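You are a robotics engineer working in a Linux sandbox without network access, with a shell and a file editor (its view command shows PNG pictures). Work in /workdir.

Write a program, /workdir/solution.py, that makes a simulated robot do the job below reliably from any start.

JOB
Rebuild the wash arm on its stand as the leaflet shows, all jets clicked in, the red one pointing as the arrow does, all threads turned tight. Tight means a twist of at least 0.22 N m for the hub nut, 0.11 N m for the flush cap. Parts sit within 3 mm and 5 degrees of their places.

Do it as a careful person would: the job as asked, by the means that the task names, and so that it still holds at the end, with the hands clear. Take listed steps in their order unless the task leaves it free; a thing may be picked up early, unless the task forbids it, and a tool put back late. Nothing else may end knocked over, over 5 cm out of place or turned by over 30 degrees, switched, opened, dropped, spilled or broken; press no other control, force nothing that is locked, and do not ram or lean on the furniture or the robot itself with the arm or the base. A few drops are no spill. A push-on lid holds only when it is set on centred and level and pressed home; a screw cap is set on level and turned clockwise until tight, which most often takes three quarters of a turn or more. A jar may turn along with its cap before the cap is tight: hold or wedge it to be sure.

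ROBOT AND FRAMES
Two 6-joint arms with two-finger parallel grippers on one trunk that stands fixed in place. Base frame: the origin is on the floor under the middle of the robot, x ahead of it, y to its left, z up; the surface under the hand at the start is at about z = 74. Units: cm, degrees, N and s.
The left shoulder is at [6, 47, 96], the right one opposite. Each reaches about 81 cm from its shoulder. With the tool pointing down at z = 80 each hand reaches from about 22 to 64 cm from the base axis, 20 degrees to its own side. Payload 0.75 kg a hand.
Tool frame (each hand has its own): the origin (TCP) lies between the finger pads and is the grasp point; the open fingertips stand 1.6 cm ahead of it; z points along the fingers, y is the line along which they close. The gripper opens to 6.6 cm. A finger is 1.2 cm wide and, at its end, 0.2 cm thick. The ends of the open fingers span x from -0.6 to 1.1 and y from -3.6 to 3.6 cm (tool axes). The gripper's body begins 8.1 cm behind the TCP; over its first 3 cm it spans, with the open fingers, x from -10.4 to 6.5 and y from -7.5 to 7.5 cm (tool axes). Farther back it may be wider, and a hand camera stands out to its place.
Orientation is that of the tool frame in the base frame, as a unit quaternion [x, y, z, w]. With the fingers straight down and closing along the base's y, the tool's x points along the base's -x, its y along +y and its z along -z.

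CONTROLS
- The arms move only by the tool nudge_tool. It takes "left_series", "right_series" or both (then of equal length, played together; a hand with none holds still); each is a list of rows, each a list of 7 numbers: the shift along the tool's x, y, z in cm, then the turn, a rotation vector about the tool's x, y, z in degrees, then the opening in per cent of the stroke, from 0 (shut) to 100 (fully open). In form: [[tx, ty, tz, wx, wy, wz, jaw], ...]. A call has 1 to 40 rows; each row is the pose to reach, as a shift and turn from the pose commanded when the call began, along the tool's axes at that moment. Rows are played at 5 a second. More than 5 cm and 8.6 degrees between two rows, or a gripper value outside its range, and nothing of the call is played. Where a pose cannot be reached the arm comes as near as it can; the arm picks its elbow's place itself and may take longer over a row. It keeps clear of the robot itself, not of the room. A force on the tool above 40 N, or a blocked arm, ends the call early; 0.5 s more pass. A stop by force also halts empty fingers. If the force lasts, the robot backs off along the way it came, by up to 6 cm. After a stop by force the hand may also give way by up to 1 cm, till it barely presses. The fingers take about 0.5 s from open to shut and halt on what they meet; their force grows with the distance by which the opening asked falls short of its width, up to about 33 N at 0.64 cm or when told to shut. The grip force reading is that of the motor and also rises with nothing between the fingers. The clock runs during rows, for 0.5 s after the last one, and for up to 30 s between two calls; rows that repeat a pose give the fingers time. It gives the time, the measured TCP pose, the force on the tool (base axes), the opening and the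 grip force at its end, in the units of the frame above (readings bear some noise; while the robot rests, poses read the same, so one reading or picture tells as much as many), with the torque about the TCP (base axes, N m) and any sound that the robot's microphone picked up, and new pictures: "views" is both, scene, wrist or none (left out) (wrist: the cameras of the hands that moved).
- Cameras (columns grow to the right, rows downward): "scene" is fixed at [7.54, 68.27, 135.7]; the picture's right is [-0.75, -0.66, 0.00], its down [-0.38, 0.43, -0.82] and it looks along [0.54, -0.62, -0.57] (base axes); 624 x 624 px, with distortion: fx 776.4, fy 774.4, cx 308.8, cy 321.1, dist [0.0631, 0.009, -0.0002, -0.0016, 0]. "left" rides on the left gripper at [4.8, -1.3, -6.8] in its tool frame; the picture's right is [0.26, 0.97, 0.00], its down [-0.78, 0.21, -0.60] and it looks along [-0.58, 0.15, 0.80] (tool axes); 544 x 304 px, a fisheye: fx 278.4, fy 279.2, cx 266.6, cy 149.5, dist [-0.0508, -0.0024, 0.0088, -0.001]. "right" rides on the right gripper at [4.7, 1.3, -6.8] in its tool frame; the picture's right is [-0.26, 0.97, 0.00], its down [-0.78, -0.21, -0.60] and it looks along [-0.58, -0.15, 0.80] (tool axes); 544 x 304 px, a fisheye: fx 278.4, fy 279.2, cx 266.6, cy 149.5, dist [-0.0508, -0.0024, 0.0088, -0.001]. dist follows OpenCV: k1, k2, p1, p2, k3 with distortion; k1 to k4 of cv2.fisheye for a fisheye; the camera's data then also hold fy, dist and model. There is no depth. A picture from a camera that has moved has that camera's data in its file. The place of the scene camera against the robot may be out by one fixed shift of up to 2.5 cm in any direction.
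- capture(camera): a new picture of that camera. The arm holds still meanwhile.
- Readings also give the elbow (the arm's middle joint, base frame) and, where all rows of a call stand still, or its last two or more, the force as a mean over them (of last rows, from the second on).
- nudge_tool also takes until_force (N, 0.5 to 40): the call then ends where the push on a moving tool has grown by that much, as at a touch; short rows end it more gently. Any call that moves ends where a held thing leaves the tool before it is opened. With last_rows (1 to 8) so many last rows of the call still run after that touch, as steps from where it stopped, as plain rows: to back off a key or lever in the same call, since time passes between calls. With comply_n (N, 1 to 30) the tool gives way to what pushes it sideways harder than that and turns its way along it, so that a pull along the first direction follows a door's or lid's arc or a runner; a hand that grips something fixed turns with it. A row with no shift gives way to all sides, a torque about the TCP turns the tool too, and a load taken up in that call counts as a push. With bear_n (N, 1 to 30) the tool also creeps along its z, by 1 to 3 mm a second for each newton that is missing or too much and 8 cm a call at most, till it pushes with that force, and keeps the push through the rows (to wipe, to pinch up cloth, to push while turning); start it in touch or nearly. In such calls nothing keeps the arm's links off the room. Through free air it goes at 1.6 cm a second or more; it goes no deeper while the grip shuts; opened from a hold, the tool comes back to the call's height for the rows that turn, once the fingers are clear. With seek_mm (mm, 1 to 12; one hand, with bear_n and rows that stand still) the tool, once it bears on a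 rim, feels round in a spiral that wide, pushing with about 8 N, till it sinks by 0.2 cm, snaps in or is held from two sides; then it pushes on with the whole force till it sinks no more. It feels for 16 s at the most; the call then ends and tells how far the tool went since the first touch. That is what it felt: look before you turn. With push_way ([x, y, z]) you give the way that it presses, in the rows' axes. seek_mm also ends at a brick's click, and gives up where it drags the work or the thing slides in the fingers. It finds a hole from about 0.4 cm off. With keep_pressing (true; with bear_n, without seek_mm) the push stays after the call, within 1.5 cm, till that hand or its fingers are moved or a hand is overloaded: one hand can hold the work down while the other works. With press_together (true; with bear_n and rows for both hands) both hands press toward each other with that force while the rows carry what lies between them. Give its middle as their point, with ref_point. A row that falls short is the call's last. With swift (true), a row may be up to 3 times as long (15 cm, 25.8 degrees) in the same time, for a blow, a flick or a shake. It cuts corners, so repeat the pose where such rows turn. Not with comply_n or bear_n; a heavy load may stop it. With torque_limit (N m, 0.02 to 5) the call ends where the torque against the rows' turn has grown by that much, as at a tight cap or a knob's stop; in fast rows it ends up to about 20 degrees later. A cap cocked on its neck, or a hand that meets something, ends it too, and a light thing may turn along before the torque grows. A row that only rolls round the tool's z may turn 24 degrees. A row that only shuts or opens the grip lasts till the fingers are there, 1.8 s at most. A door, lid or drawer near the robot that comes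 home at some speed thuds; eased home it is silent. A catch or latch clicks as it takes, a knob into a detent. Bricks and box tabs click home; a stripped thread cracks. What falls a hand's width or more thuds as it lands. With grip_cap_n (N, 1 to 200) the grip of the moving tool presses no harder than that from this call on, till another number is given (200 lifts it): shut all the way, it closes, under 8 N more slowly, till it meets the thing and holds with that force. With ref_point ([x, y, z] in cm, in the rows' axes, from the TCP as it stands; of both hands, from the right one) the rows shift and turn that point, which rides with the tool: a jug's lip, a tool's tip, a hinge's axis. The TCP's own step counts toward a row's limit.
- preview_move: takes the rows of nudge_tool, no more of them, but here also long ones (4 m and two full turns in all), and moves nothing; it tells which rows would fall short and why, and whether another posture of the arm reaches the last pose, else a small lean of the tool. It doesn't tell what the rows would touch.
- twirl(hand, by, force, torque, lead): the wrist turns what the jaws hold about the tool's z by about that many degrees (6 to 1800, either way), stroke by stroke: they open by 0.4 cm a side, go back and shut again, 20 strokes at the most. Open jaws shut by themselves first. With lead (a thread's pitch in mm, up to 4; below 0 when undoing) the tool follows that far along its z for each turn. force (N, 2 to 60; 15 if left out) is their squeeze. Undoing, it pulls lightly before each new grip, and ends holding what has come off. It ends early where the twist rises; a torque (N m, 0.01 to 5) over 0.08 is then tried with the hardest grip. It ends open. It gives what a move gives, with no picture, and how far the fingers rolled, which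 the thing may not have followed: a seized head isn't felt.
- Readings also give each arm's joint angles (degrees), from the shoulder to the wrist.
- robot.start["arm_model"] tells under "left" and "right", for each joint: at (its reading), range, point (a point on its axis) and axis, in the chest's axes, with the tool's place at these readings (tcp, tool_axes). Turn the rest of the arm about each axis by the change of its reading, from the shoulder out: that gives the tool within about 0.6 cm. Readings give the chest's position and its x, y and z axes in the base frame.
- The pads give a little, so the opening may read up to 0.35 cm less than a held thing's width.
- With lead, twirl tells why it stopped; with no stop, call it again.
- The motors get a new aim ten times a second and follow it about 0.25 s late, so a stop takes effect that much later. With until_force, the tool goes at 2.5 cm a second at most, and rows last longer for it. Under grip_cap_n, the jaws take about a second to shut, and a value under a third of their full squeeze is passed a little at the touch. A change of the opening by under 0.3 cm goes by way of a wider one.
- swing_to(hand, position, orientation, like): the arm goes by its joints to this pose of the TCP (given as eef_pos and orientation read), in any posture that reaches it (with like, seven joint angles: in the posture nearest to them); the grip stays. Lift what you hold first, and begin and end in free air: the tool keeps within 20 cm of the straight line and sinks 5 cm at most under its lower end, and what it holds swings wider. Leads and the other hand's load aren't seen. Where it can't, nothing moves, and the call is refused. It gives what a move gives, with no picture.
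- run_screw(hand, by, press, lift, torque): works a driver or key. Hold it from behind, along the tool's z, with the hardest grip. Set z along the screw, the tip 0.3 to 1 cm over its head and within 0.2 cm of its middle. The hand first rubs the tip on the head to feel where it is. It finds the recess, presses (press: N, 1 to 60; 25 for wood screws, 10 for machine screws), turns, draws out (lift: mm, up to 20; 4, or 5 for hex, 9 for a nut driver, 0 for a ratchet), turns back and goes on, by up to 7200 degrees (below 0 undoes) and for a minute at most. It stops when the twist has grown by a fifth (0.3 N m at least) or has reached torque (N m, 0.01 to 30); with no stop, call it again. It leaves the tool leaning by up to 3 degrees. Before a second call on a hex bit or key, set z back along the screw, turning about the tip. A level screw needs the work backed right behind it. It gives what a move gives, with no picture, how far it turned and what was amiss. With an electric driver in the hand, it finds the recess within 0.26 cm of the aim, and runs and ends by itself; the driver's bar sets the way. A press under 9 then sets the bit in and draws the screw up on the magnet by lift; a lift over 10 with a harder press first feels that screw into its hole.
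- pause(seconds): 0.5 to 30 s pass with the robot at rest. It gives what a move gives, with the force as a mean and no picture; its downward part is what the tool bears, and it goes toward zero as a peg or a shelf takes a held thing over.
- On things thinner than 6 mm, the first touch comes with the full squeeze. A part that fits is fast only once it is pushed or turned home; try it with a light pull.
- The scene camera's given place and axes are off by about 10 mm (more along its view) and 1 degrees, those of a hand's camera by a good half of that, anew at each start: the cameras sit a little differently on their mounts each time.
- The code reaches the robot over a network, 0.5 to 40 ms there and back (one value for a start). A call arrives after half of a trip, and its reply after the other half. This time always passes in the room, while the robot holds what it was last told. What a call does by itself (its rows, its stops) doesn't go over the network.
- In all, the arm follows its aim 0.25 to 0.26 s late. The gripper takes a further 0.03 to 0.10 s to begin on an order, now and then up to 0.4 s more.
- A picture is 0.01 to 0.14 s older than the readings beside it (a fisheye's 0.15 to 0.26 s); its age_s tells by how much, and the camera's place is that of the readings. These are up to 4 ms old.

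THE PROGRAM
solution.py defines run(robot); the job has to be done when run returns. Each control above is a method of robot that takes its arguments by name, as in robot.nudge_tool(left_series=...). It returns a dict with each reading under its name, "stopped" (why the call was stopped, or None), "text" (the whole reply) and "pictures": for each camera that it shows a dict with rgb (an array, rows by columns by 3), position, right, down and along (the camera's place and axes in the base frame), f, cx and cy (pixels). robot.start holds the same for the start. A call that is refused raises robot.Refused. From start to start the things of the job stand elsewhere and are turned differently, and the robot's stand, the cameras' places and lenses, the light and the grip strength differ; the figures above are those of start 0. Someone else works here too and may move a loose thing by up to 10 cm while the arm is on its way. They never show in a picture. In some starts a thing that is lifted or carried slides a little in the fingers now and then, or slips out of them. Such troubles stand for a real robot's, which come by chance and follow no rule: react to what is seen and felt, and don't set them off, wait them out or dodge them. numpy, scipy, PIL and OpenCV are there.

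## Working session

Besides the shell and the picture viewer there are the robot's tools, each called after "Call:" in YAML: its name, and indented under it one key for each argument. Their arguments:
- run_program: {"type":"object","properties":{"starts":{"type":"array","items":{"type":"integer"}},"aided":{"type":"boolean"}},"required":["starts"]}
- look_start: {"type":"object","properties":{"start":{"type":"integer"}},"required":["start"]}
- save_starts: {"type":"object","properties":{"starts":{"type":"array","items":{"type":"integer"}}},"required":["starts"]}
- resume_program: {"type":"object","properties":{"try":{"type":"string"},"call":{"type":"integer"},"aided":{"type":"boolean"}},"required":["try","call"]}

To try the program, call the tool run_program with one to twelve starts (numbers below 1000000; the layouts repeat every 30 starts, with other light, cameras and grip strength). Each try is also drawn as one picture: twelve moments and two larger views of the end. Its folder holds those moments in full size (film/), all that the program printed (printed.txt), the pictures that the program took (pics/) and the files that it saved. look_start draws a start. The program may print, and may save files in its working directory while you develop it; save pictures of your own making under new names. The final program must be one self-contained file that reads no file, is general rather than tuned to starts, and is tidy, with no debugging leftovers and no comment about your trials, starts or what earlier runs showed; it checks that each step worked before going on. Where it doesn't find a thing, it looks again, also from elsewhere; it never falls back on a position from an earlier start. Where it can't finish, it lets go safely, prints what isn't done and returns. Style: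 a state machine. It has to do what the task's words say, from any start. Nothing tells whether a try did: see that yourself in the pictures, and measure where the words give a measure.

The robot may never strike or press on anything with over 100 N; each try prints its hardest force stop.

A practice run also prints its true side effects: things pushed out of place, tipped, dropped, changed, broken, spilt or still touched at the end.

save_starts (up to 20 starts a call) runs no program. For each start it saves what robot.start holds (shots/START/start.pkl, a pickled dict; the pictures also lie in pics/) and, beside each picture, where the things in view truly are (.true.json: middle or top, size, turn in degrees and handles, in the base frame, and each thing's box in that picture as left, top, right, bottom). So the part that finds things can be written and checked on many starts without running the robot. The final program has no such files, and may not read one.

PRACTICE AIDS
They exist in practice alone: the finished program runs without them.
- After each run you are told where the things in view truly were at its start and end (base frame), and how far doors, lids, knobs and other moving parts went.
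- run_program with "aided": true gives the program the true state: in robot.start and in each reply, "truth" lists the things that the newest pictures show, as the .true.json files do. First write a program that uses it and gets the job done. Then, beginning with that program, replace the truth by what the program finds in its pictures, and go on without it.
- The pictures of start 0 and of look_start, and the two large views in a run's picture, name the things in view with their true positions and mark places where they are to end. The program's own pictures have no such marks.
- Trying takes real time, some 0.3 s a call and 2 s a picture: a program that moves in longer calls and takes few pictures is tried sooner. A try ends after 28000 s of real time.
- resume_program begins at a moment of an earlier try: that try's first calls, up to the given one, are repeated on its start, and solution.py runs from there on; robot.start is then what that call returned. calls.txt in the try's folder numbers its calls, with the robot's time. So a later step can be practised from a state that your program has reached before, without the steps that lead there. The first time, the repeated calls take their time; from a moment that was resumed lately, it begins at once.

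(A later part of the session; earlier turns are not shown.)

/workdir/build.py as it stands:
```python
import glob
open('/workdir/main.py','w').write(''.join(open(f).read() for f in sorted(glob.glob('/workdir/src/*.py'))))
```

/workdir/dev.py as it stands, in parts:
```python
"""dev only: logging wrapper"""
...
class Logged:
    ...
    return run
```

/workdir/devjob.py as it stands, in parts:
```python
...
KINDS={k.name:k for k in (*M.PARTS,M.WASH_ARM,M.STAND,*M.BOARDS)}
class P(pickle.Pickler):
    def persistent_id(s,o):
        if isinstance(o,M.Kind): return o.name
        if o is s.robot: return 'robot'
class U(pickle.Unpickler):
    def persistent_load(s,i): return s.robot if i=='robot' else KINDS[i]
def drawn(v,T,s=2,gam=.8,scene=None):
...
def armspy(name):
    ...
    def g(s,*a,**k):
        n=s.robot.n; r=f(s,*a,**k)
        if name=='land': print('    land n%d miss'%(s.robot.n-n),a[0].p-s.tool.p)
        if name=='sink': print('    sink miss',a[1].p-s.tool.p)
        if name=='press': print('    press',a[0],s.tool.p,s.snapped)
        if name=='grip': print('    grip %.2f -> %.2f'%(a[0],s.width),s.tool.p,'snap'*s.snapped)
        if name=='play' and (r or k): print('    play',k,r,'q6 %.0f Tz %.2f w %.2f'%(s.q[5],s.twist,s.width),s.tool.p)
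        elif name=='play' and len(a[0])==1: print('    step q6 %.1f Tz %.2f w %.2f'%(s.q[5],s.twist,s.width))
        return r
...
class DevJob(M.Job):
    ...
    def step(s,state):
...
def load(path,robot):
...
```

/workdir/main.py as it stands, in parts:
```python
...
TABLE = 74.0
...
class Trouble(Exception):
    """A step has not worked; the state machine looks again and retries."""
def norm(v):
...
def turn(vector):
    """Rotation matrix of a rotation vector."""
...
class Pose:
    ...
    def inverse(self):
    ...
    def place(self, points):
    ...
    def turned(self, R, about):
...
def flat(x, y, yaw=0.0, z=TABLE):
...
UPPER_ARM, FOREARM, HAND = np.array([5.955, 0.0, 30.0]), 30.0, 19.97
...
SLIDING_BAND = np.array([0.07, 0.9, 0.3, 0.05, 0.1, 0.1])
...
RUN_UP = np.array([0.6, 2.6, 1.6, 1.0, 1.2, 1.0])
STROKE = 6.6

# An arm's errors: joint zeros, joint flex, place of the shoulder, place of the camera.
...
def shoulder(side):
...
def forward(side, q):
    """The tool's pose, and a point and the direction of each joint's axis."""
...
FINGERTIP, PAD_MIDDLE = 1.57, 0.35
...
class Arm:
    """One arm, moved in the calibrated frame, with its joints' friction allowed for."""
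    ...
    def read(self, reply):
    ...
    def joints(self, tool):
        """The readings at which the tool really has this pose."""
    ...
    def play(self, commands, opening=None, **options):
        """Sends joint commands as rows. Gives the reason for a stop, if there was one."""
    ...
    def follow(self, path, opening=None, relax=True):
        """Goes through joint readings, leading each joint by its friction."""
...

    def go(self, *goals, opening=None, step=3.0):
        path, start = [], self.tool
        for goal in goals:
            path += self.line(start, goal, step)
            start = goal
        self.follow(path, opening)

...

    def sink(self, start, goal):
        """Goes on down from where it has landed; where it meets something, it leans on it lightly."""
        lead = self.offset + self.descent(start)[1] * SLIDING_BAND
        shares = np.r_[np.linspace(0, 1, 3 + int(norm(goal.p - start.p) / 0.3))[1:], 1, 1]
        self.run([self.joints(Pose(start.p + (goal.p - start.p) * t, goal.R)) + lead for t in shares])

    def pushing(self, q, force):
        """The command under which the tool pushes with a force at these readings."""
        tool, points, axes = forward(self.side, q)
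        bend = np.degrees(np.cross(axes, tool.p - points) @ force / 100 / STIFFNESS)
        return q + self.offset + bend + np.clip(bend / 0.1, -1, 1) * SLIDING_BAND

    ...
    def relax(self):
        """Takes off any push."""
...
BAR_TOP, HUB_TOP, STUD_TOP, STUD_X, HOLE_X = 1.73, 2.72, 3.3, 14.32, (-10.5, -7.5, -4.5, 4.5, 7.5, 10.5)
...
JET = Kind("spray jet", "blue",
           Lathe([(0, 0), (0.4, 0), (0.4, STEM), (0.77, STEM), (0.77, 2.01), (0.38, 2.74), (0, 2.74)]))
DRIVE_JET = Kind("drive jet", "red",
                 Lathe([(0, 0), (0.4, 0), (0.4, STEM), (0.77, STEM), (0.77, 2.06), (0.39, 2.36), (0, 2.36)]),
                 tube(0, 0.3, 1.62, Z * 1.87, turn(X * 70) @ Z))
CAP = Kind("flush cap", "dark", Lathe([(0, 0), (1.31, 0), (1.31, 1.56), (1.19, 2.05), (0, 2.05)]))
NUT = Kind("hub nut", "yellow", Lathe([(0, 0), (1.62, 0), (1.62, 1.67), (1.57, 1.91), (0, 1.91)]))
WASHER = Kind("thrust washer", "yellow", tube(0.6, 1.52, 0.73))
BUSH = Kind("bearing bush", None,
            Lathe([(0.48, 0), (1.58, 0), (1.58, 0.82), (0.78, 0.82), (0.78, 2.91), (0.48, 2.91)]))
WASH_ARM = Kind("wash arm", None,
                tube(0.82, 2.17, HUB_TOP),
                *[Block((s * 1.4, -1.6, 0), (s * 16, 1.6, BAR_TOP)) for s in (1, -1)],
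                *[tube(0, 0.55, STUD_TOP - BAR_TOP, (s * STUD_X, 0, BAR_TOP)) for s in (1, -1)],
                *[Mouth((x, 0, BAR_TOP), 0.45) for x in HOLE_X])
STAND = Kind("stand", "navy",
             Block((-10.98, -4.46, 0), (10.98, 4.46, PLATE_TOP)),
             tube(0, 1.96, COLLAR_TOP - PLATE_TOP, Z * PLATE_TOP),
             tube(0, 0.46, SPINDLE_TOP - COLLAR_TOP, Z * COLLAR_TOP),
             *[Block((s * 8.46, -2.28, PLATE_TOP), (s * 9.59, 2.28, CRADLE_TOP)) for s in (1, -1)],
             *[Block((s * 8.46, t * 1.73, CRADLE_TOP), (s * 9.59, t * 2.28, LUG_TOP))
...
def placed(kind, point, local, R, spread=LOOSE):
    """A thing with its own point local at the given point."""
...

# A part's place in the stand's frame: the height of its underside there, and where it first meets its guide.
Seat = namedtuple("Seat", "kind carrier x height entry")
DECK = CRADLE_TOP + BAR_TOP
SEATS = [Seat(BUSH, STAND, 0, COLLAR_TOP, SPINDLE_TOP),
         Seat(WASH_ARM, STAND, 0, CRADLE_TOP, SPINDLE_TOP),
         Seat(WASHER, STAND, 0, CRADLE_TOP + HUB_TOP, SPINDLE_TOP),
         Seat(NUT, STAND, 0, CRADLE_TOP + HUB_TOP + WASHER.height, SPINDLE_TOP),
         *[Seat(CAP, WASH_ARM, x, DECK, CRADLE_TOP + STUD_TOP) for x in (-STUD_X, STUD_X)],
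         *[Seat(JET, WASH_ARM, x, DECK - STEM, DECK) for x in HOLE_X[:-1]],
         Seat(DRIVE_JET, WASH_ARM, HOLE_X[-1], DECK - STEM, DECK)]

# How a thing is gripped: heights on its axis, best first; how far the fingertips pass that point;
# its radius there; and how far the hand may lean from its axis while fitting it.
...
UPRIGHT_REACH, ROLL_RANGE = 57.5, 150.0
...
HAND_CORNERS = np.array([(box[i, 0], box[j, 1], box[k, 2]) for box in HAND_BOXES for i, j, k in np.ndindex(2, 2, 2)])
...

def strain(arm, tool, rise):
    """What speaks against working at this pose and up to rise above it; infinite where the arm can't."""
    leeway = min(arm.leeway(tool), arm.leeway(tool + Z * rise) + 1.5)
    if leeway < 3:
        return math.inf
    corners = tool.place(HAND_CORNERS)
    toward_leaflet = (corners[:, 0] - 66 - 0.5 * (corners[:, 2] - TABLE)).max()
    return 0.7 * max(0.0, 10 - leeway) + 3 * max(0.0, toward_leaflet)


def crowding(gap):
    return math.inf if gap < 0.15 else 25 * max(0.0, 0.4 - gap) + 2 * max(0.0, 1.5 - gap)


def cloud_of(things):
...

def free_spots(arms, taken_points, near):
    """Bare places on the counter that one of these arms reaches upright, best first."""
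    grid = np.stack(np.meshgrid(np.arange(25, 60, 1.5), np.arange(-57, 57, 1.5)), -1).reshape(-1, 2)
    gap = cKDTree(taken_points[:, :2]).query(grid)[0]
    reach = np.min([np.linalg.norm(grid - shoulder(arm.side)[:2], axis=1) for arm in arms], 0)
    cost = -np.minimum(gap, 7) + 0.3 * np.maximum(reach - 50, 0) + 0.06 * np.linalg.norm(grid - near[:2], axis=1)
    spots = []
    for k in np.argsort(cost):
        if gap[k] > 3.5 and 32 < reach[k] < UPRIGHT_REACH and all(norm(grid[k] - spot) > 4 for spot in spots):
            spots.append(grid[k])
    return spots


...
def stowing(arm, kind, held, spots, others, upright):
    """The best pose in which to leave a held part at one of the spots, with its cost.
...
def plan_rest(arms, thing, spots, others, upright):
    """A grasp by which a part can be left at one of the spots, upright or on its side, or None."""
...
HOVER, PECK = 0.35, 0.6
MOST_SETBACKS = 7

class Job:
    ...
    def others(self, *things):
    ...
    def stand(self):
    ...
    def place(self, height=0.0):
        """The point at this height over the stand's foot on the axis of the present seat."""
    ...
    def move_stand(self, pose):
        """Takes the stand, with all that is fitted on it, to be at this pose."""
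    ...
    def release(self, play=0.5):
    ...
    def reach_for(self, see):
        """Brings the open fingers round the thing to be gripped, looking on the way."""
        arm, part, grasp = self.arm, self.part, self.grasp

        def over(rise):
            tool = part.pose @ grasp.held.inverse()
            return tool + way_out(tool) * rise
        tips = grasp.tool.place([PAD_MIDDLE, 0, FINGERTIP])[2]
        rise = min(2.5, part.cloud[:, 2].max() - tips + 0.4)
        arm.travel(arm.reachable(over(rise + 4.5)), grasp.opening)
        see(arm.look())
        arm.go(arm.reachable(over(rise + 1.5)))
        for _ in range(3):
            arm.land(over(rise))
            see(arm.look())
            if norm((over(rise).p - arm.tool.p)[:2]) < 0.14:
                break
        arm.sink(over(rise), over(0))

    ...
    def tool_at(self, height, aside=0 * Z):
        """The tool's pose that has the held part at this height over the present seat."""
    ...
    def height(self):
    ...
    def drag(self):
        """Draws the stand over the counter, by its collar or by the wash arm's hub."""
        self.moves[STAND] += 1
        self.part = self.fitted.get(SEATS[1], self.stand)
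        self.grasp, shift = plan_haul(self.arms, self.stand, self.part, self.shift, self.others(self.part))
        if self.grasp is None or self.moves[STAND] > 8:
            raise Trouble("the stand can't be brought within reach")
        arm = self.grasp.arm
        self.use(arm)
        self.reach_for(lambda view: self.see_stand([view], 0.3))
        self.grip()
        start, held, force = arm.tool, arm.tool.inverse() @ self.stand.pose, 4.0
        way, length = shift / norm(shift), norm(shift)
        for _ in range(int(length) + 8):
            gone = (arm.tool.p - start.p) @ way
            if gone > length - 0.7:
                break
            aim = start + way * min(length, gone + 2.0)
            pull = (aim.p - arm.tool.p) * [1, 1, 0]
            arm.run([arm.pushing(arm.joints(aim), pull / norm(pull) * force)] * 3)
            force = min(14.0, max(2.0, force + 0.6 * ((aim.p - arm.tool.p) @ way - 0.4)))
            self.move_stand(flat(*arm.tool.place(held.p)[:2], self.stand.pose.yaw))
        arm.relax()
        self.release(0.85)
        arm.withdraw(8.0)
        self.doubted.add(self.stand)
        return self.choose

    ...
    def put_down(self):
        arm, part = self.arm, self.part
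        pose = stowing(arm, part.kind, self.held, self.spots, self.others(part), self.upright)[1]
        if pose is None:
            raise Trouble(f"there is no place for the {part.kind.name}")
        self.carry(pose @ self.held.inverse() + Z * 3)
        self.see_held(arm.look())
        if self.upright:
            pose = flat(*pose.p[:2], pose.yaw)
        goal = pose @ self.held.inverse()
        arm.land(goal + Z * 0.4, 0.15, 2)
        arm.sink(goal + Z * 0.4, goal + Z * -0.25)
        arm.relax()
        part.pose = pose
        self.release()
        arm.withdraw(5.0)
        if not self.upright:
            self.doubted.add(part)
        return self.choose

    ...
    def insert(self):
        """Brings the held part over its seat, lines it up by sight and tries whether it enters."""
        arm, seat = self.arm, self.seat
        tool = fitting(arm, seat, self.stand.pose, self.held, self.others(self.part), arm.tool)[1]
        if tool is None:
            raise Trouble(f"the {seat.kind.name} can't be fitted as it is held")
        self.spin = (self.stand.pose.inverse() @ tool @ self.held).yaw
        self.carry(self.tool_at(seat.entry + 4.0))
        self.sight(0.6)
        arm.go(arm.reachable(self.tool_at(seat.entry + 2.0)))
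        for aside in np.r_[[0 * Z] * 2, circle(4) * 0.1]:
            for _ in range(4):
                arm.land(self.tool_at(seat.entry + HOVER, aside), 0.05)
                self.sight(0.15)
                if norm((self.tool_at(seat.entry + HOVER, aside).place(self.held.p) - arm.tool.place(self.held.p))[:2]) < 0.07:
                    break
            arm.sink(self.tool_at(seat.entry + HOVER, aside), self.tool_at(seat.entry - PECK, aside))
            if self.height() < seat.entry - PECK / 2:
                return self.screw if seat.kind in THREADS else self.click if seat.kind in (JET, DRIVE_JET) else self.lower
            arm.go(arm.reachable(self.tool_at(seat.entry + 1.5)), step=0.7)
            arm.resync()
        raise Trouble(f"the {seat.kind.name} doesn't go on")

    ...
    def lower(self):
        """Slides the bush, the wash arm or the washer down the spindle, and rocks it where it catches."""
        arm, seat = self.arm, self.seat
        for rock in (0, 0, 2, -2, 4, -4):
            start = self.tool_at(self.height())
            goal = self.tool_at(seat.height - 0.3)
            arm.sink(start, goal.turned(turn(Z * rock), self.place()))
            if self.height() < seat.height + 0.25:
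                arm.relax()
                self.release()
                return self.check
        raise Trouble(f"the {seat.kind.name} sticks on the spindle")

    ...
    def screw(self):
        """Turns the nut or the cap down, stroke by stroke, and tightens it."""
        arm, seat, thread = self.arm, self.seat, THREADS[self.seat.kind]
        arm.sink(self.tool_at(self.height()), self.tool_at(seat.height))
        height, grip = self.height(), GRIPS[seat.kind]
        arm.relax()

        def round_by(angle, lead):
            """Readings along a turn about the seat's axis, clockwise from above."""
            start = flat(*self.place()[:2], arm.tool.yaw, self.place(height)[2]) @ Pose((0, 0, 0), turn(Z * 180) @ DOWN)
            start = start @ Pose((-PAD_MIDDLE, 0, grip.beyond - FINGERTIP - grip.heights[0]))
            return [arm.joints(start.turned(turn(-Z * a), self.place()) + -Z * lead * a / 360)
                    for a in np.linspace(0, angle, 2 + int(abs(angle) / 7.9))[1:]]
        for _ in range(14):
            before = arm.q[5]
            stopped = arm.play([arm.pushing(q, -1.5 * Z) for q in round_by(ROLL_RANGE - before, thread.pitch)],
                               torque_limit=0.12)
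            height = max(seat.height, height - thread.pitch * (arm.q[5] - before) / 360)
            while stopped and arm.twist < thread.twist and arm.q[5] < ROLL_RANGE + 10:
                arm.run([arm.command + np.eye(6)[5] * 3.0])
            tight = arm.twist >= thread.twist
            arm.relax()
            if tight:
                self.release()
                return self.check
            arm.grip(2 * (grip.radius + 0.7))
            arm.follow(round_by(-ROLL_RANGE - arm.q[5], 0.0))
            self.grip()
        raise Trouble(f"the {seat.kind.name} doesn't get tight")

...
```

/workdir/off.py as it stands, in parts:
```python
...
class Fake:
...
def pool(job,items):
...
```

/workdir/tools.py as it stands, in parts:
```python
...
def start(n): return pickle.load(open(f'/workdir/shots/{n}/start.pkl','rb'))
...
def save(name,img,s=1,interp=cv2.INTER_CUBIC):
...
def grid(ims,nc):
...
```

```bash
cd /workdir && cat > replay.py <<'EOF'
"""dev only: rerun a logged try offline from a snapshot"""
import devjob as D, main as M, pickle, glob, os, numpy as np
class Done(BaseException): pass
class Replay:
    class Refused(Exception): pass
    def __init__(s,run,n):
        s.dir=glob.glob(f'/workdir/runs/{run}')[-1]; s.log=pickle.load(open(s.dir+'/log.pkl','rb')); s.base=min(int(f[:-4]) for f in os.listdir(s.dir+'/snap')); s.n=n; s.now=0; s.end=s.base+len(s.log)-1; s.start=s.log[0][2]
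    def __getattr__(s,name):
        def g(**k):
            if s.n>=s.end: raise Done()
            s.n+=1; a,b,r=s.log[s.n-s.base]
            if a!=name: print('DIVERGED',s.n,a,name); raise Done()
            s.now=r.get('time',s.now); return r
        return g
def snaps(run): return sorted(int(f[:-4]) for f in os.listdir(glob.glob(f'/workdir/runs/{run}')[-1]+'/snap'))
def job_at(run,n):
    R=Replay(run,n); job,name=D.load(f'{R.dir}/snap/{n}.pkl',R); job.PICS=False; return job,name
def replay(run,n,end=None):
    job,name=job_at(run,n); state=getattr(job,name); os.chdir('/tmp')
    if end: job.robot.end=end
    try:
        while state: state=job.step(state)
    except Done: pass
    return job
EOF
cat > t10.py <<'EOF'
from replay import *
import sys, io, contextlib
f=M.Arm.sink; out=[]
def sink(s,a,b):
    q0=s.q.copy(); c0=s.command.copy(); f(s,a,b); g=s.joints(b)
    out.append('%s move %s miss %s | c0-q0 %s c-q %s'%(s.side[0],g-q0,g-s.q,c0-q0,s.command-s.q))
M.Arm.sink=sink
with contextlib.redirect_stdout(io.StringIO()):
    replay('018_start30',76,134); replay('018_start36',76,185); replay('018_start32',76,212)
print('\n'.join(out))
L=Replay('018_start36',0).log; print(L[185][2]['text'][:900]); print(L[116][2]['text'][:300])
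EOF
export OMP_NUM_THREADS=1 OPENBLAS_NUM_THREADS=1; python3 t10.py
```

```text
r move [-0.15  2.06 -0.47  0.38 -1.33 -0.23] miss [-0.14 -0.02 -0.58  0.03 -0.24 -0.16] | c0-q0 [-0.04  0.13 -0.2   0.35 -0.08 -0.05] c-q [-0.17  0.06 -0.59  0.35 -0.45 -0.18]
r move [-0.    1.08  0.24  0.09 -1.46 -0.13] miss [-0.08  0.34  0.1   0.19 -0.58 -0.16] | c0-q0 [-0.19  0.41  0.22  0.19 -0.46 -0.31] c-q [-0.27  0.77  0.22  0.32 -0.91 -0.39]
l move [ 0.13  1.93 -0.22 -0.27 -1.63 -0.08] miss [-0.01  0.03 -0.27 -0.22 -0.14 -0.19] | c0-q0 [ 0.28 -0.34  0.56 -0.08 -0.49  0.24] c-q [ 0.24 -0.19  0.2  -0.26 -0.53  0.15]
l move [ 0.01  0.86 -0.15  0.18 -0.41 -0.28] miss [-0.01  0.53 -0.08  0.15 -0.03 -0.28] | c0-q0 [ 0.13 -0.01  0.17  0.2  -0.04 -0.12] c-q [ 0.11  0.51  0.1   0.33 -0.11 -0.37]
l move [ 0.05  2.22 -0.66 -0.1  -1.2  -0.1 ] miss [-0.02 -0.28  0.09 -0.06 -0.54  0.37] | c0-q0 [ 0.21 -0.   -0.13 -0.17  0.05  0.03] c-q [ 0.17 -0.37  0.11 -0.15 -0.62  0.35]
r move [ 0.06  2.61 -0.51 -0.51 -1.39  1.62] miss [-0.13 -0.02 -0.49 -0.17 -0.15  0.07] | c0-q0 [ 0.3   0.35 -0.1   0.4   0.16  0.01] c-q [ 0.16  0.26 -0.39  0.09 -0.22  0.1 ]
r move [-0.04  0.43  0.44 -0.25 -1.09  0.24] miss [-0.13  0.58 -0.46  0.41  0.54 -0.12] | c0-q0 [ 0.1  -0.29  0.63  0.33 -0.64  0.13] c-q [-0.02  0.38 -0.02  0.82  0.08 -0.04]
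l move [ 0.3   2.15  0.58 -0.48 -2.82  0.11] miss [ 0.09 -0.3   0.18 -0.48 -0.21  0.07] | c0-q0 [ 0.18  0.09 -0.36  0.07  0.13  0.16] c-q [ 0.25 -0.16 -0.19 -0.46 -0.06  0.36]
l move [ 0.01  1.92  0.76  0.04 -3.1  -0.07] miss [-0.1   0.25 -0.19  0.06  0.25 -0.06] | c0-q0 [-0.03  0.01  0.64 -0.08 -0.28 -0.13] c-q [-0.12  0.38  0.4  -0.04  0.03 -0.15]
l move [-0.16  1.58 -0.55  1.53 -1.05 -2.46] miss [-0.12  0.17  0.03 -0.77  0.01  0.73] | c0-q0 [ 0.06  0.34 -0.4   0.37 -0.31 -0.17] c-q [-0.05  0.5  -0.24 -0.33 -0.46  0.44]
l move [ 0.02  2.37 -0.28 -0.18 -1.67  0.08] miss [-0.03  0.04 -0.4  -0.15 -0.05 -0.04] | c0-q0 [-0.02 -0.34  0.64 -0.23 -0.4   0.  ] c-q [-0.08 -0.16  0.04 -0.26 -0.24 -0.15]
l move [-0.06  0.8  -0.23 -0.21 -0.27  0.06] miss [-0.1   0.42 -0.17 -0.1  -0.6  -0.17] | c0-q0 [-0.02 -0.03  0.08 -0.19  0.12  0.09] c-q [-0.11  0.39 -0.06 -0.27 -0.54 -0.09]
r move [-0.06  2.17  0.31  0.32 -2.35 -0.32] miss [-0.03 -0.03  0.37 -0.37 -0.35  0.05] | c0-q0 [-0.03 -0.02 -0.02  0.67 -0.2  -0.24] c-q [-0.03  0.    0.39  0.23 -0.63 -0.11]
r move [ 0.06  1.64  1.08 -0.16 -3.12  0.93] miss [ 0.03 -0.01 -0.05 -0.09 -0.07 -0.06] | c0-q0 [ 0.26  0.12  0.05  0.23 -0.24  0.26] c-q [ 0.26  0.09  0.01  0.26 -0.26  0.04]
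r move [-0.05  0.96  0.21  0.09 -0.95  0.02] miss [-0.1   0.16 -0.28  0.1   0.18 -0.1 ] | c0-q0 [ 0.21  0.03  0.39  0.44 -0.36  0.17] c-q [ 0.11  0.11  0.27  0.53 -0.3   0.02]
r move [-0.09  5.02  2.43  0.09 -7.4  -0.08] miss [-0.09  0.42  0.23 -0.08 -0.85 -0.38] | c0-q0 [ 0.11  0.11  0.27  0.53 -0.3   0.02] c-q [ 0.11  0.37  0.78  0.36 -1.33 -0.27]
time: 339.6
left_eef_pos: [23.65, -13.88, 83.23]
left_orientation: [0.863, -0.356, 0.344, 0.104]
left_wrist_force: [-0.5, -1.5, 2.8]
left_wrist_torque: [0.22, 0.02, 0.24]
left_gripper_width: 1.5
left_gripper_force: 26.4
left_joint angles: [82.1, 47.8, 0.0, 69.3, -46.5, 39.2, -111.9]
left_elbow: [9.35, 21.09, 111.76]
left hand out of reach, approached as far as the arm can: row 16 (row 16: the arm would meet the robot's body; short by 3.0 cm and 1.0 degrees)
right_eef_pos: [27.89, -49.69, 97.19]
right_orientation: [0.014, 1.0, 0.009, 0.01]
right_wrist_force: [-0.2, -0.3, 0.4]
right_wrist_torque: [-0.02, 0.01, 0.01]
right_gripper_width: 6.57
right_gripper_force: 0.0
right_joint angles: [-8.0, -24.5, 0.0, 131.1, 1.2, 72.4, -6.8]
right_elbow: [-0.88, -46.22, 126.03]
left joints allow a turn about the tool's z of: [60.0, -280.0]
chest position: [-0.0, 0.02, 96.0]
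chest axes: [[1.0, 0.0, 0.0],
time: 225.8
left_eef_pos: [39.41, 1.25, 76.8]
left_orientation: [0.97, -0.244, 0.006, 0.005]
left_wrist_force: [-10.7, 13.2, 0.1]
left_mean force: [24.43, -4.88, 1.11]
left_wrist_torque: [-0.06, -0.25, 0.02]
left_gripper_width: 4.0
left_gripper_force: 27.3
left_joint angles: [53.8, 56.6, 0.0, 54.4, 
```

```bash
cd /workdir && cat > sh.py <<'EOF'
import sys,glob,cv2
from tools import grid,save
run=sys.argv[1]; d=glob.glob(f'runs/{run}')[-1]; ims=[]
for n in sys.argv[2:]:
    f=sorted(glob.glob(f'{d}/dbg/{int(n):04d}_*'))[-1]; im=cv2.imread(f)[...,::-1].copy()
    if len(sys.argv)>4: im=im[40:560,200:900].copy()
    cv2.putText(im,n,(5,25),0,.8,(255,255,0),2); ims.append(im)
save('a',grid(ims,2 if len(ims)>2 else 1))
EOF
python3 sh.py 018_start32 119 189 205 212
```

```text
(no output)
```

View /workdir/v/a.png

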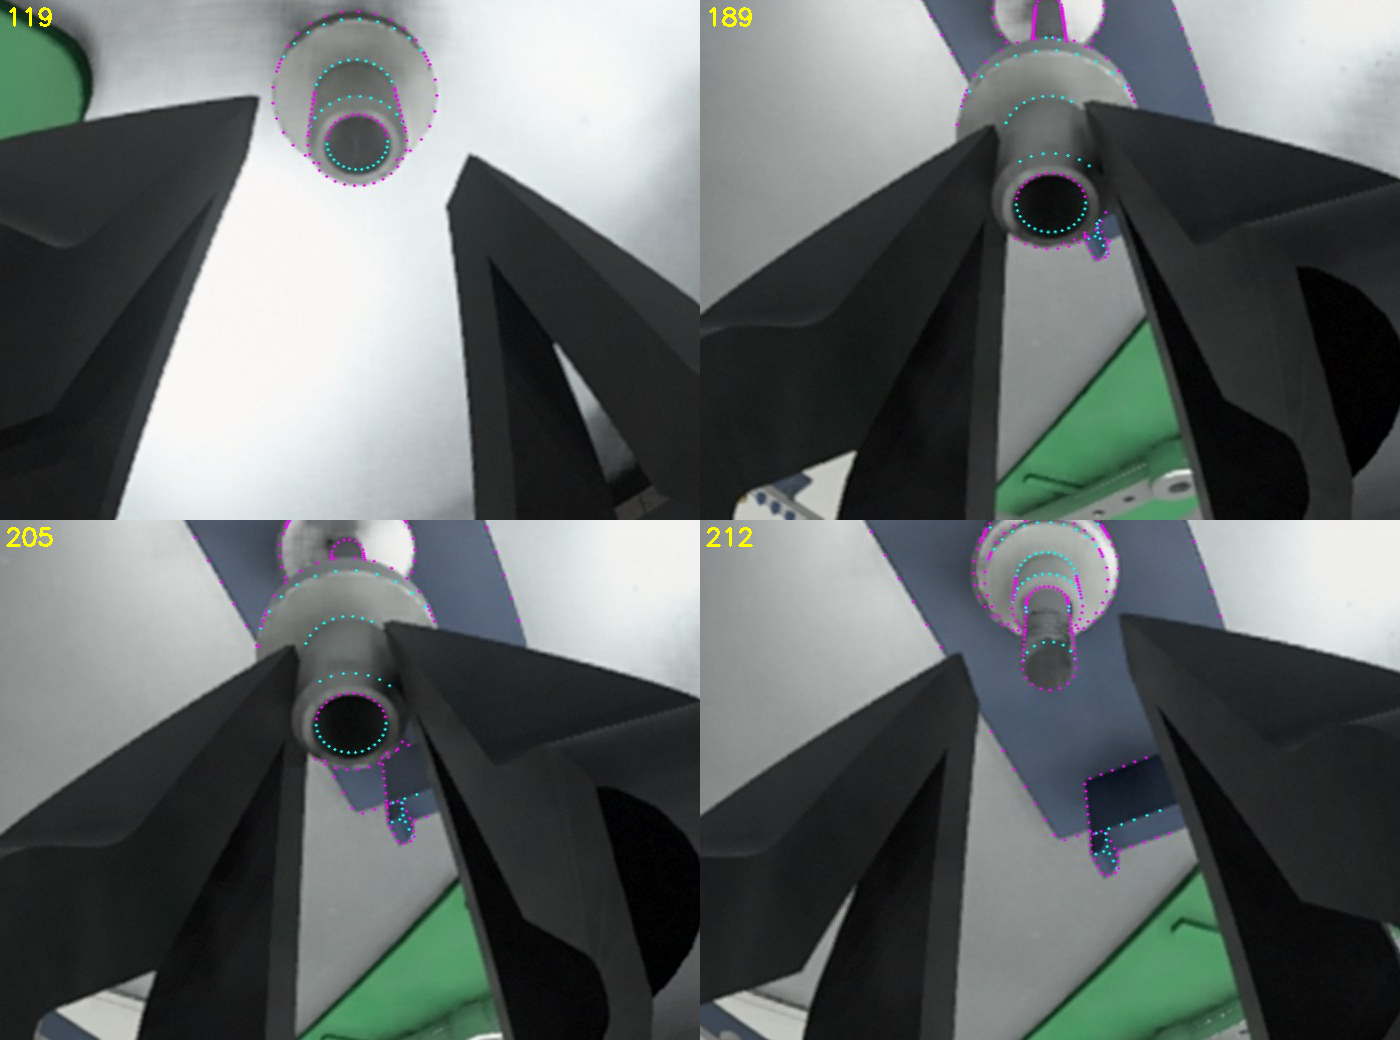

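```bash
cd /workdir && cat > t11.py <<'EOF'
from replay import *
import sys
for run,a,b in (('018_start36',110,117),('018_start36',130,143),('018_start32',144,162)):
    L=Replay(run,0).log; print(run)
    for n in range(a,b):
        name,k,r=L[n]
        if name!='nudge_tool': continue
        s=list(k)[0].split('_')[0]; R=M.Rotation.from_quat(r[s+'_orientation']).as_matrix()
        print(n,s[0],np.array(r[s+'_eef_pos']),'z-axis',R[:,2],'F',r.get(s+'_mean force'),'T',r[s+'_wrist_torque'],'row',np.array(k[s+'_series'][-1][:6]).round(1),'STOP'*bool(r['stopped']))
EOF
python3 t11.py; python3 sh.py 018_start36 109 122
```

```text
018_start36
110 l [41.37  1.63 76.95] z-axis [ 0.06  0.02 -1.  ] F [-3.09, 3.03, 3.25] T [0.26, 0.1, -0.01] row [-0.1  0.   2.5 -0.5 -0.2 -0.1] 
111 l [41.35  1.58 76.93] z-axis [ 0.06  0.02 -1.  ] F [1.75, -3.27, 5.31] T [0.52, 0.1, 0.08] row [0. 0. 0. 0. 0. 0.] 
112 l [40.93  1.53 76.86] z-axis [ 0.04  0.   -1.  ] F [18.61, -5.82, -1.23] T [0.25, -0.72, -0.37] row [-3.2  5.5 -0.6 -3.3 -1.7  1.8] 
113 l [40.62  1.51 76.82] z-axis [ 0.03  0.   -1.  ] F [23.33, -9.97, -0.71] T [0.81, -0.37, -0.35] row [-0.6  1.  -0.  -0.7 -0.3  0.3] 
114 l [40.29  1.43 76.78] z-axis [ 0.03 -0.01 -1.  ] F [23.56, -7.31, 0.75] T [0.88, -0.54, -0.29] row [-0.6  1.  -0.  -0.7 -0.3  0.3] 
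115 l [39.81  1.32 76.75] z-axis [ 0.01 -0.01 -1.  ] F [23.37, -4.67, 0.75] T [0.62, -0.74, -0.34] row [-0.6  1.   0.  -0.7 -0.4  0.3] 
116 l [39.41  1.25 76.8 ] z-axis [ 0.01 -0.01 -1.  ] F [24.43, -4.88, 1.11] T [-0.06, -0.25, 0.02] row [-0.6  1.  -0.  -0.6 -0.2  0.2] STOP
018_start36
130 l [39.58  1.02 77.32] z-axis [ 0.06  0.   -1.  ] F [-0.05, -0.02, 3.48] T [0.16, 0.05, 0.02] row [-0.1  0.1  2.3 -0.2  0.2  0.1] 
131 l [39.57  1.01 77.2 ] z-axis [ 0.06  0.01 -1.  ] F [-1.74, 2.2, 4.2] T [-0.15, 0.45, 0.03] row [0. 0. 0. 0. 0. 0.] 
132 l [38.81  1.03 77.1 ] z-axis [ 0.03 -0.02 -1.  ] F [21.06, -11.21, -4.43] T [0.62, -0.66, -0.13] row [-3.9  4.9 -1.  -3.6 -2.1  1.2] 
133 l [38.13  0.74 77.07] z-axis [ 0.02 -0.02 -1.  ] F [19.71, -6.58, -4.38] T [0.62, -0.43, -0.14] row [-0.7  1.1 -0.3 -0.9  0.2  0.2] 
134 l [37.05  0.19 77.08] z-axis [ 0.02 -0.02 -1.  ] F [20.09, -6.9, -3.49] T [0.56, -0.24, -0.13] row [-0.9  0.9 -0.  -0.4 -0.3  0.2] 
135 l [35.77 -0.45 77.09] z-axis [ 0.01 -0.02 -1.  ] F [16.77, -1.28, -4.88] T [0.03, -0.13, -0.03] row [-1.1  0.9  0.1 -0.1 -0.3  0. ] 
136 l [34.74 -1.   77.1 ] z-axis [ 0.01 -0.02 -1.  ] F [18.5, -4.07, -1.68] T [0.17, -0.42, 0.0] row [-1.2  1.   0.1  0.  -0.2  0. ] 
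137 l [33.35 -1.67 77.11] z-axis [ 0.01 -0.03 -1.  ] F [16.69, -0.7, -1.77] T [-0.16, -0.42, 0.01] row [-1.1  0.9  0.1 -0.  -0.4  0.1] 
138 l [32.02 -2.28 77.11] z-axis [ 0.01 -0.03 -1.  ] F [17.57, -4.28, 1.31] T [0.83, -0.4, -0.13] row [-1.2  1.   0.1  0.  -0.1 -0. ] 
139 l [31.32 -2.63 77.13] z-axis [ 0.01 -0.03 -1.  ] F [19.75, -6.17, 1.34] T [0.79, -0.04, -0.26] row [-0.9  0.8  0.  -0.1 -0.1  0. ] 
140 l [30.88 -2.79 77.1 ] z-axis [ 0.01 -0.03 -1.  ] F [18.83, -7.31, 0.14] T [0.53, -0.29, -0.15] row [-0.3  0.1  0.2  0.1 -0.5  0.1] 
141 l [30.86 -2.74 77.15] z-axis [ 0.01 -0.03 -1.  ] F None T [-0.02, -0.05, -0.02] row [ 5.  -4.7 -0.6  1.3  2.5 -4.6] 
142 l [30.86 -2.75 77.17] z-axis [ 0.01 -0.03 -1.  ] F [0.94, -1.47, -2.99] T [-0.08, 0.03, 0.02] row [0. 0. 0. 0. 0. 0.] 
018_start32
144 r [50.75 -3.89 78.27] z-axis [ 0.15  0.19 -0.97] F [1.3, 1.72, 3.52] T [-0.27, 0.13, 0.01] row [ 0.6 -0.1  2.3 -0.1  0.1  0. ] 
145 r [50.8  -3.95 78.28] z-axis [ 0.15  0.19 -0.97] F [-2.67, -2.55, 4.26] T [0.13, 0.19, 0.04] row [0. 0. 0. 0. 0. 0.] 
146 r [49.49 -4.13 78.28] z-axis [ 0.14  0.2  -0.97] F [23.72, 12.5, 1.43] T [-0.7, -0.37, 0.3] row [ 2.4  4.9 -0.2 -3.   1.7 -0.6] 
147 r [48.54 -4.21 78.29] z-axis [ 0.14  0.21 -0.97] F [25.85, 12.09, -0.76] T [-0.63, -0.33, 0.16] row [ 0.9  1.4 -0.3 -0.4 -0.2  0. ] 
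148 r [47.83 -4.19 78.25] z-axis [ 0.14  0.21 -0.97] F [24.28, 9.15, -0.72] T [-0.53, -0.88, 0.05] row [ 0.8  1.2 -0.1 -0.4  0.  -0. ] 
149 r [47.01 -4.09 78.24] z-axis [ 0.14  0.21 -0.97] F [24.94, 8.2, -0.5] T [-0.45, -0.47, 0.01] row [ 0.7  1.  -0.  -0.4  0.2 -0. ] 
150 r [46.15 -3.96 78.24] z-axis [ 0.13  0.21 -0.97] F [24.95, 7.5, -0.72] T [-0.65, -0.58, 0.11] row [ 0.8  0.9  0.  -0.3  0.2  0. ] 
151 r [45.09 -3.74 78.21] z-axis [ 0.12  0.22 -0.97] F [23.97, 6.61, 0.27] T [-0.5, -0.77, -0.11] row [ 0.8  0.9  0.  -0.2  0.3  0. ] 
152 r [43.97 -3.56 78.16] z-axis [ 0.12  0.21 -0.97] F [24.05, 6.94, 1.66] T [-0.33, -0.57, -0.1] row [1.  0.8 0.  0.  0.3 0.1] 
153 r [42.65 -3.3  78.15] z-axis [ 0.12  0.21 -0.97] F [23.49, 6.09, 1.22] T [-0.07, -0.49, 0.17] row [ 1.   0.9 -0.  -0.   0.2  0.1] 
154 r [41.3  -3.1  78.13] z-axis [ 0.12  0.22 -0.97] F [24.18, 7.63, 1.41] T [-0.38, -0.95, -0.14] row [1.1 0.8 0.  0.2 0.3 0.1] 
155 r [39.86 -2.86 78.12] z-axis [ 0.12  0.21 -0.97] F [23.64, 7.42, 1.4] T [-0.31, -0.6, 0.06] row [ 1.1  0.9 -0.1  0.1  0.2  0.1] 
156 r [38.55 -2.72 78.1 ] z-axis [ 0.12  0.21 -0.97] F [23.87, 7.45, 1.39] T [-0.47, -0.85, 0.14] row [ 1.1  0.9 -0.1  0.1  0.2  0.1] 
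157 r [37.15 -2.53 78.06] z-axis [ 0.11  0.21 -0.97] F [23.26, 7.16, 1.42] T [-0.14, -0.5, -0.03] row [ 1.1  1.  -0.1 -0.   0.1  0.1] 
158 r [35.65 -2.33 78.03] z-axis [ 0.1   0.2  -0.97] F [23.05, 7.38, 0.55] T [-0.21, -0.3, 0.21] row [ 1.1  0.9 -0.1  0.   0.1  0.1] 
159 r [34.11 -2.08 78.03] z-axis [ 0.1   0.21 -0.97] F [22.79, 8.0, 1.06] T [-0.38, -0.29, 0.24] row [ 1.2  1.  -0.1  0.   0.1  0.1] 
160 r [34.   -2.24 78.03] z-axis [ 0.1   0.2  -0.97] F None T [0.03, -0.5, 0.03] row [-3.7 -5.3 -1.1  1.4 -3.2  4.2] 
161 r [34.09 -2.16 78.14] z-axis [ 0.1   0.2  -0.97] F [-2.86, -4.06, -1.62] T [-0.16, 0.21, -0.05] row [0. 0. 0. 0. 0. 0.] 
```

```bash
cd /workdir && cat > ed.py <<'EOF'
def sub(f,a,b):
    f='/workdir/'+(f if '.' in f else [g for g in __import__('glob').glob('src/*.py',root_dir='/workdir') if g.startswith('src/'+f)][0])
    s=open(f).read(); assert s.count(a)==1,(f,s.count(a),a); open(f,'w').write(s.replace(a,b))
def between(f,a,b,new):
    """replace from a up to (not including) b"""
    f='/workdir/'+(f if '.' in f else [g for g in __import__('glob').glob('src/*.py',root_dir='/workdir') if g.startswith('src/'+f)][0])
    s=open(f).read(); assert s.count(a)==1,(f,s.count(a),a); i=s.index(a); j=s.index(b,i+1) if b else len(s); open(f,'w').write(s[:i]+new+s[j:])
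EOF
python3 - <<'EOF'
from ed import *
between('c','    def sink(self','    def pushing(','''    def sink(self, goal):
        """Goes on down from where it has landed; where it meets something, it leans on it lightly.

        Joints with too little to turn would stick, so they stand still and the others make up for them.
        """
        change = self.joints(goal) - self.q
        still = abs(change) < LEAST_TURN
        tool, points, axes = forward(self.side, self.q + change)
        slopes = np.radians(np.cross(axes, tool.place(Z * (FINGERTIP + 0.5)) - points))
        moving = slopes * ~still[:, None]
        change = change * ~still + np.linalg.solve(moving @ moving.T + 0.005 * np.eye(6), moving @ (change * still @ slopes))
        lead = np.where(still, self.command - self.q, self.offset + np.sign(change) * SLIDING_BAND)
        shares = np.r_[np.linspace(0, 1, 3 + int(norm(goal.p - self.tool.p) / 1.0))[1:], 1]
        self.run([self.q + lead + change * share for share in shares])

''')
sub('a','STROKE = 6.6\n','LEAST_TURN = np.array([0.22, 0.0, 1.0, 0.4, 0.0, 0.4])\nSTROKE = 6.6\n')
sub('h','arm.sink(over(rise), over(0))','arm.sink(over(0))')
sub('h','arm.sink(goal + Z * 0.4, goal + Z * -0.25)','arm.sink(goal + Z * -0.25)')
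sub('h','arm.sink(self.tool_at(seat.entry + HOVER, aside), self.tool_at(seat.entry - PECK, aside))','arm.sink(self.tool_at(seat.entry - PECK, aside))')
sub('h','''            start = self.tool_at(self.height())
            goal = self.tool_at(seat.height - 0.3)
            arm.sink(start, goal.turned(turn(Z * rock), self.place()))
''','''            arm.go(self.tool_at(seat.height - 0.4).turned(turn(Z * rock), self.place()), step=0.4, relax=False)
''')
sub('h','''arm.sink(self.tool_at(self.height()), self.tool_at(seat.height))''','''arm.go(self.tool_at(seat.height + 0.2), step=0.3, relax=False)''')
sub('c','''    def go(self, *goals, opening=None, step=3.0):''','''    def go(self, *goals, opening=None, step=3.0, relax=True):''')
sub('c','self.follow(path, opening)','self.follow(path, opening, relax)')
between('g',"# A part's place in the stand's frame",'# How a thing is gripped','''# A part's place in the stand's frame: the height of its underside there, and where it first meets its guide.
Seat = namedtuple("Seat", "kind carrier x height entry")
DECK, SPINDLE_TIP = 6.05, 9.35
SEATS = [Seat(BUSH, STAND, 0, 3.36, SPINDLE_TIP),
         Seat(WASH_ARM, STAND, 0, 4.18, SPINDLE_TIP),
         Seat(WASHER, STAND, 0, 7.05, SPINDLE_TIP),
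         Seat(NUT, STAND, 0, 7.85, SPINDLE_TIP),
         *[Seat(CAP, WASH_ARM, x, DECK, 7.65) for x in (-STUD_X, STUD_X)],
         *[Seat(JET, WASH_ARM, x, 5.2, DECK) for x in HOLE_X[:-1]],
         Seat(DRIVE_JET, WASH_ARM, HOLE_X[-1], 5.2, DECK)]

''')
between('g','def strain(','def crowding(','''def strain(arm, tool, rise):
    """What speaks against working at this pose and up to rise above it; infinite where the arm can't."""
    leeway = min(arm.leeway(tool), arm.leeway(tool + Z * rise) + 1.5)
    corners = tool.place(HAND_CORNERS)
    from_trunk = min(corners[:, 0].min() - 10, tool.place(-HAND * Z)[0] - 17)
    if leeway < 1.5 or from_trunk < 0:
        return math.inf
    toward_leaflet = (corners[:, 0] - 66 - 0.5 * (corners[:, 2] - TABLE)).max()
    return (0.7 * max(0.0, 10 - leeway) + 6 * max(0.0, 4 - leeway) + 2 * max(0.0, 4 - from_trunk)
            + 3 * max(0.0, toward_leaflet))


''')
between('h','        start, held, force = arm.tool','        arm.relax()\n        self.release(0.85)','''        start, held, force = arm.tool, arm.tool.inverse() @ self.stand.pose, 8.0
        way, length = shift / norm(shift), norm(shift)
        for _ in range(int(length) + 10):
            gone = (arm.tool.p - start.p) @ way
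            if gone > length - 0.7:
                break
            aim = start + way * min(length, gone + 2.0)
            pull = (aim.p - arm.tool.p) * [1, 1, 0]
            stopped = arm.play([arm.pushing(arm.joints(aim), pull / norm(pull) * force + 4 * Z)] * 3)
            force = min(15.0, max(2.0, force - 3 if stopped else force + 0.8 * ((aim.p - arm.tool.p) @ way - 0.5)))
            if arm.width < 3:
                break
            self.move_stand(flat(*arm.tool.place(held.p)[:2], self.stand.pose.yaw))
''')
sub('h','''        pose = stowing(arm, part.kind, self.held, self.spots, self.others(part), self.upright)[1]
        if pose is None:
            raise Trouble(f"there is no place for the {part.kind.name}")
''','''        anywhere = free_spots([arm], np.r_[cloud_of(self.others(part)), self.ground], arm.tool.p, 20)
        for spots, self.upright in ((self.spots, self.upright), (anywhere, True), (anywhere, False)):
            pose = stowing(arm, part.kind, self.held, spots, self.others(part), self.upright)[1]
            if pose:
                break
        else:
            raise Trouble(f"there is no place for the {part.kind.name}")
''')
sub('g','def free_spots(arms, taken_points, near):','def free_spots(arms, taken_points, near, farther=0.0):')
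sub('g','32 < reach[k] < UPRIGHT_REACH and','32 < reach[k] < UPRIGHT_REACH + farther and')
sub('devjob.py',"a[1].p-s.tool.p)","a[0].p-s.tool.p)")
sub('devjob.py',"        if o is s.robot: return 'robot'","        if o is s.robot: return 'robot'\n        if isinstance(o,M.Seat): return M.SEATS.index(o)")
sub('devjob.py',"return s.robot if i=='robot' else KINDS[i]","return s.robot if i=='robot' else M.SEATS[i] if isinstance(i,int) else KINDS[i]")
sub('h','MOST_SETBACKS = 7','MOST_SETBACKS = 3')
EOF
python3 build.py; cat > t12.py <<'EOF'
# feasibility of standing a lying part up, by distance and heading of its top
from off import *
from tools import start
def job(a):
    kind,r=a; kind=KINDS[kind]; A=M.Arm(Fake(start(0)),'right'); out='%s r%d: '%(kind.name,r)
    p=M.shoulder('right')+M.turn(M.Z*35)@M.X*r
    for phi in range(0,181,20):
        R=M.turn(M.Z*(35+phi))@M.turn(M.Y*90); t=M.placed(kind,np.r_[p[:2],74+kind.radius*(.97 if kind is M.CAP else .95)],kind.middle,R)
        spots=M.free_spots([A],np.array([[0,0,0.]]),p); g=M.plan_rest([A],t,spots,[],True)
        out+=' %d:%s'%(phi,'--' if g is None else '%d/%d'%(g.lean,g.cost))
    return out
pool(job,[(k,r) for k in('spray jet','flush cap') for r in (36,42,48,54,60)])
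EOF
export OMP_NUM_THREADS=1 OPENBLAS_NUM_THREADS=1; time python3 t12.py
```

```text
spray jet r36:  0:-50/14 20:-50/14 40:-50/14 60:-50/14 80:-50/14 100:-50/14 120:42/18 140:-- 160:-- 180:--
spray jet r42:  0:-50/17 20:-50/16 40:-50/14 60:-50/14 80:-50/14 100:-50/14 120:-50/14 140:-50/16 160:-- 180:--
spray jet r48:  0:-- 20:-- 40:-- 60:-50/18 80:-50/14 100:-50/14 120:-50/14 140:-50/14 160:-- 180:--
spray jet r54:  0:-- 20:-- 40:-- 60:-- 80:-- 100:-50/14 120:-50/14 140:-50/14 160:-- 180:--
spray jet r60:  0:-- 20:-- 40:-- 60:-- 80:-- 100:-- 120:-50/15 140:-50/14 160:-- 180:--
flush cap r36:  0:-50/11 20:-50/11 40:-50/11 60:40/14 80:40/14 100:40/14 120:40/14 140:42/25 160:-- 180:--
flush cap r42:  0:-50/14 20:-50/13 40:-50/11 60:40/14 80:40/14 100:40/14 120:40/14 140:-50/13 160:-- 180:--
flush cap r48:  0:-- 20:-- 40:-- 60:-50/14 80:40/14 100:40/14 120:40/14 140:-50/11 160:-- 180:--
flush cap r54:  0:-- 20:-- 40:-- 60:-- 80:42/34 100:-50/11 120:40/14 140:40/14 160:-- 180:--
flush cap r60:  0:-- 20:-- 40:-- 60:-- 80:-- 100:42/41 120:-50/11 140:40/14 160:42/23 180:--
real	0m10.557s
user	0m19.437s
sys	0m0.078s
```

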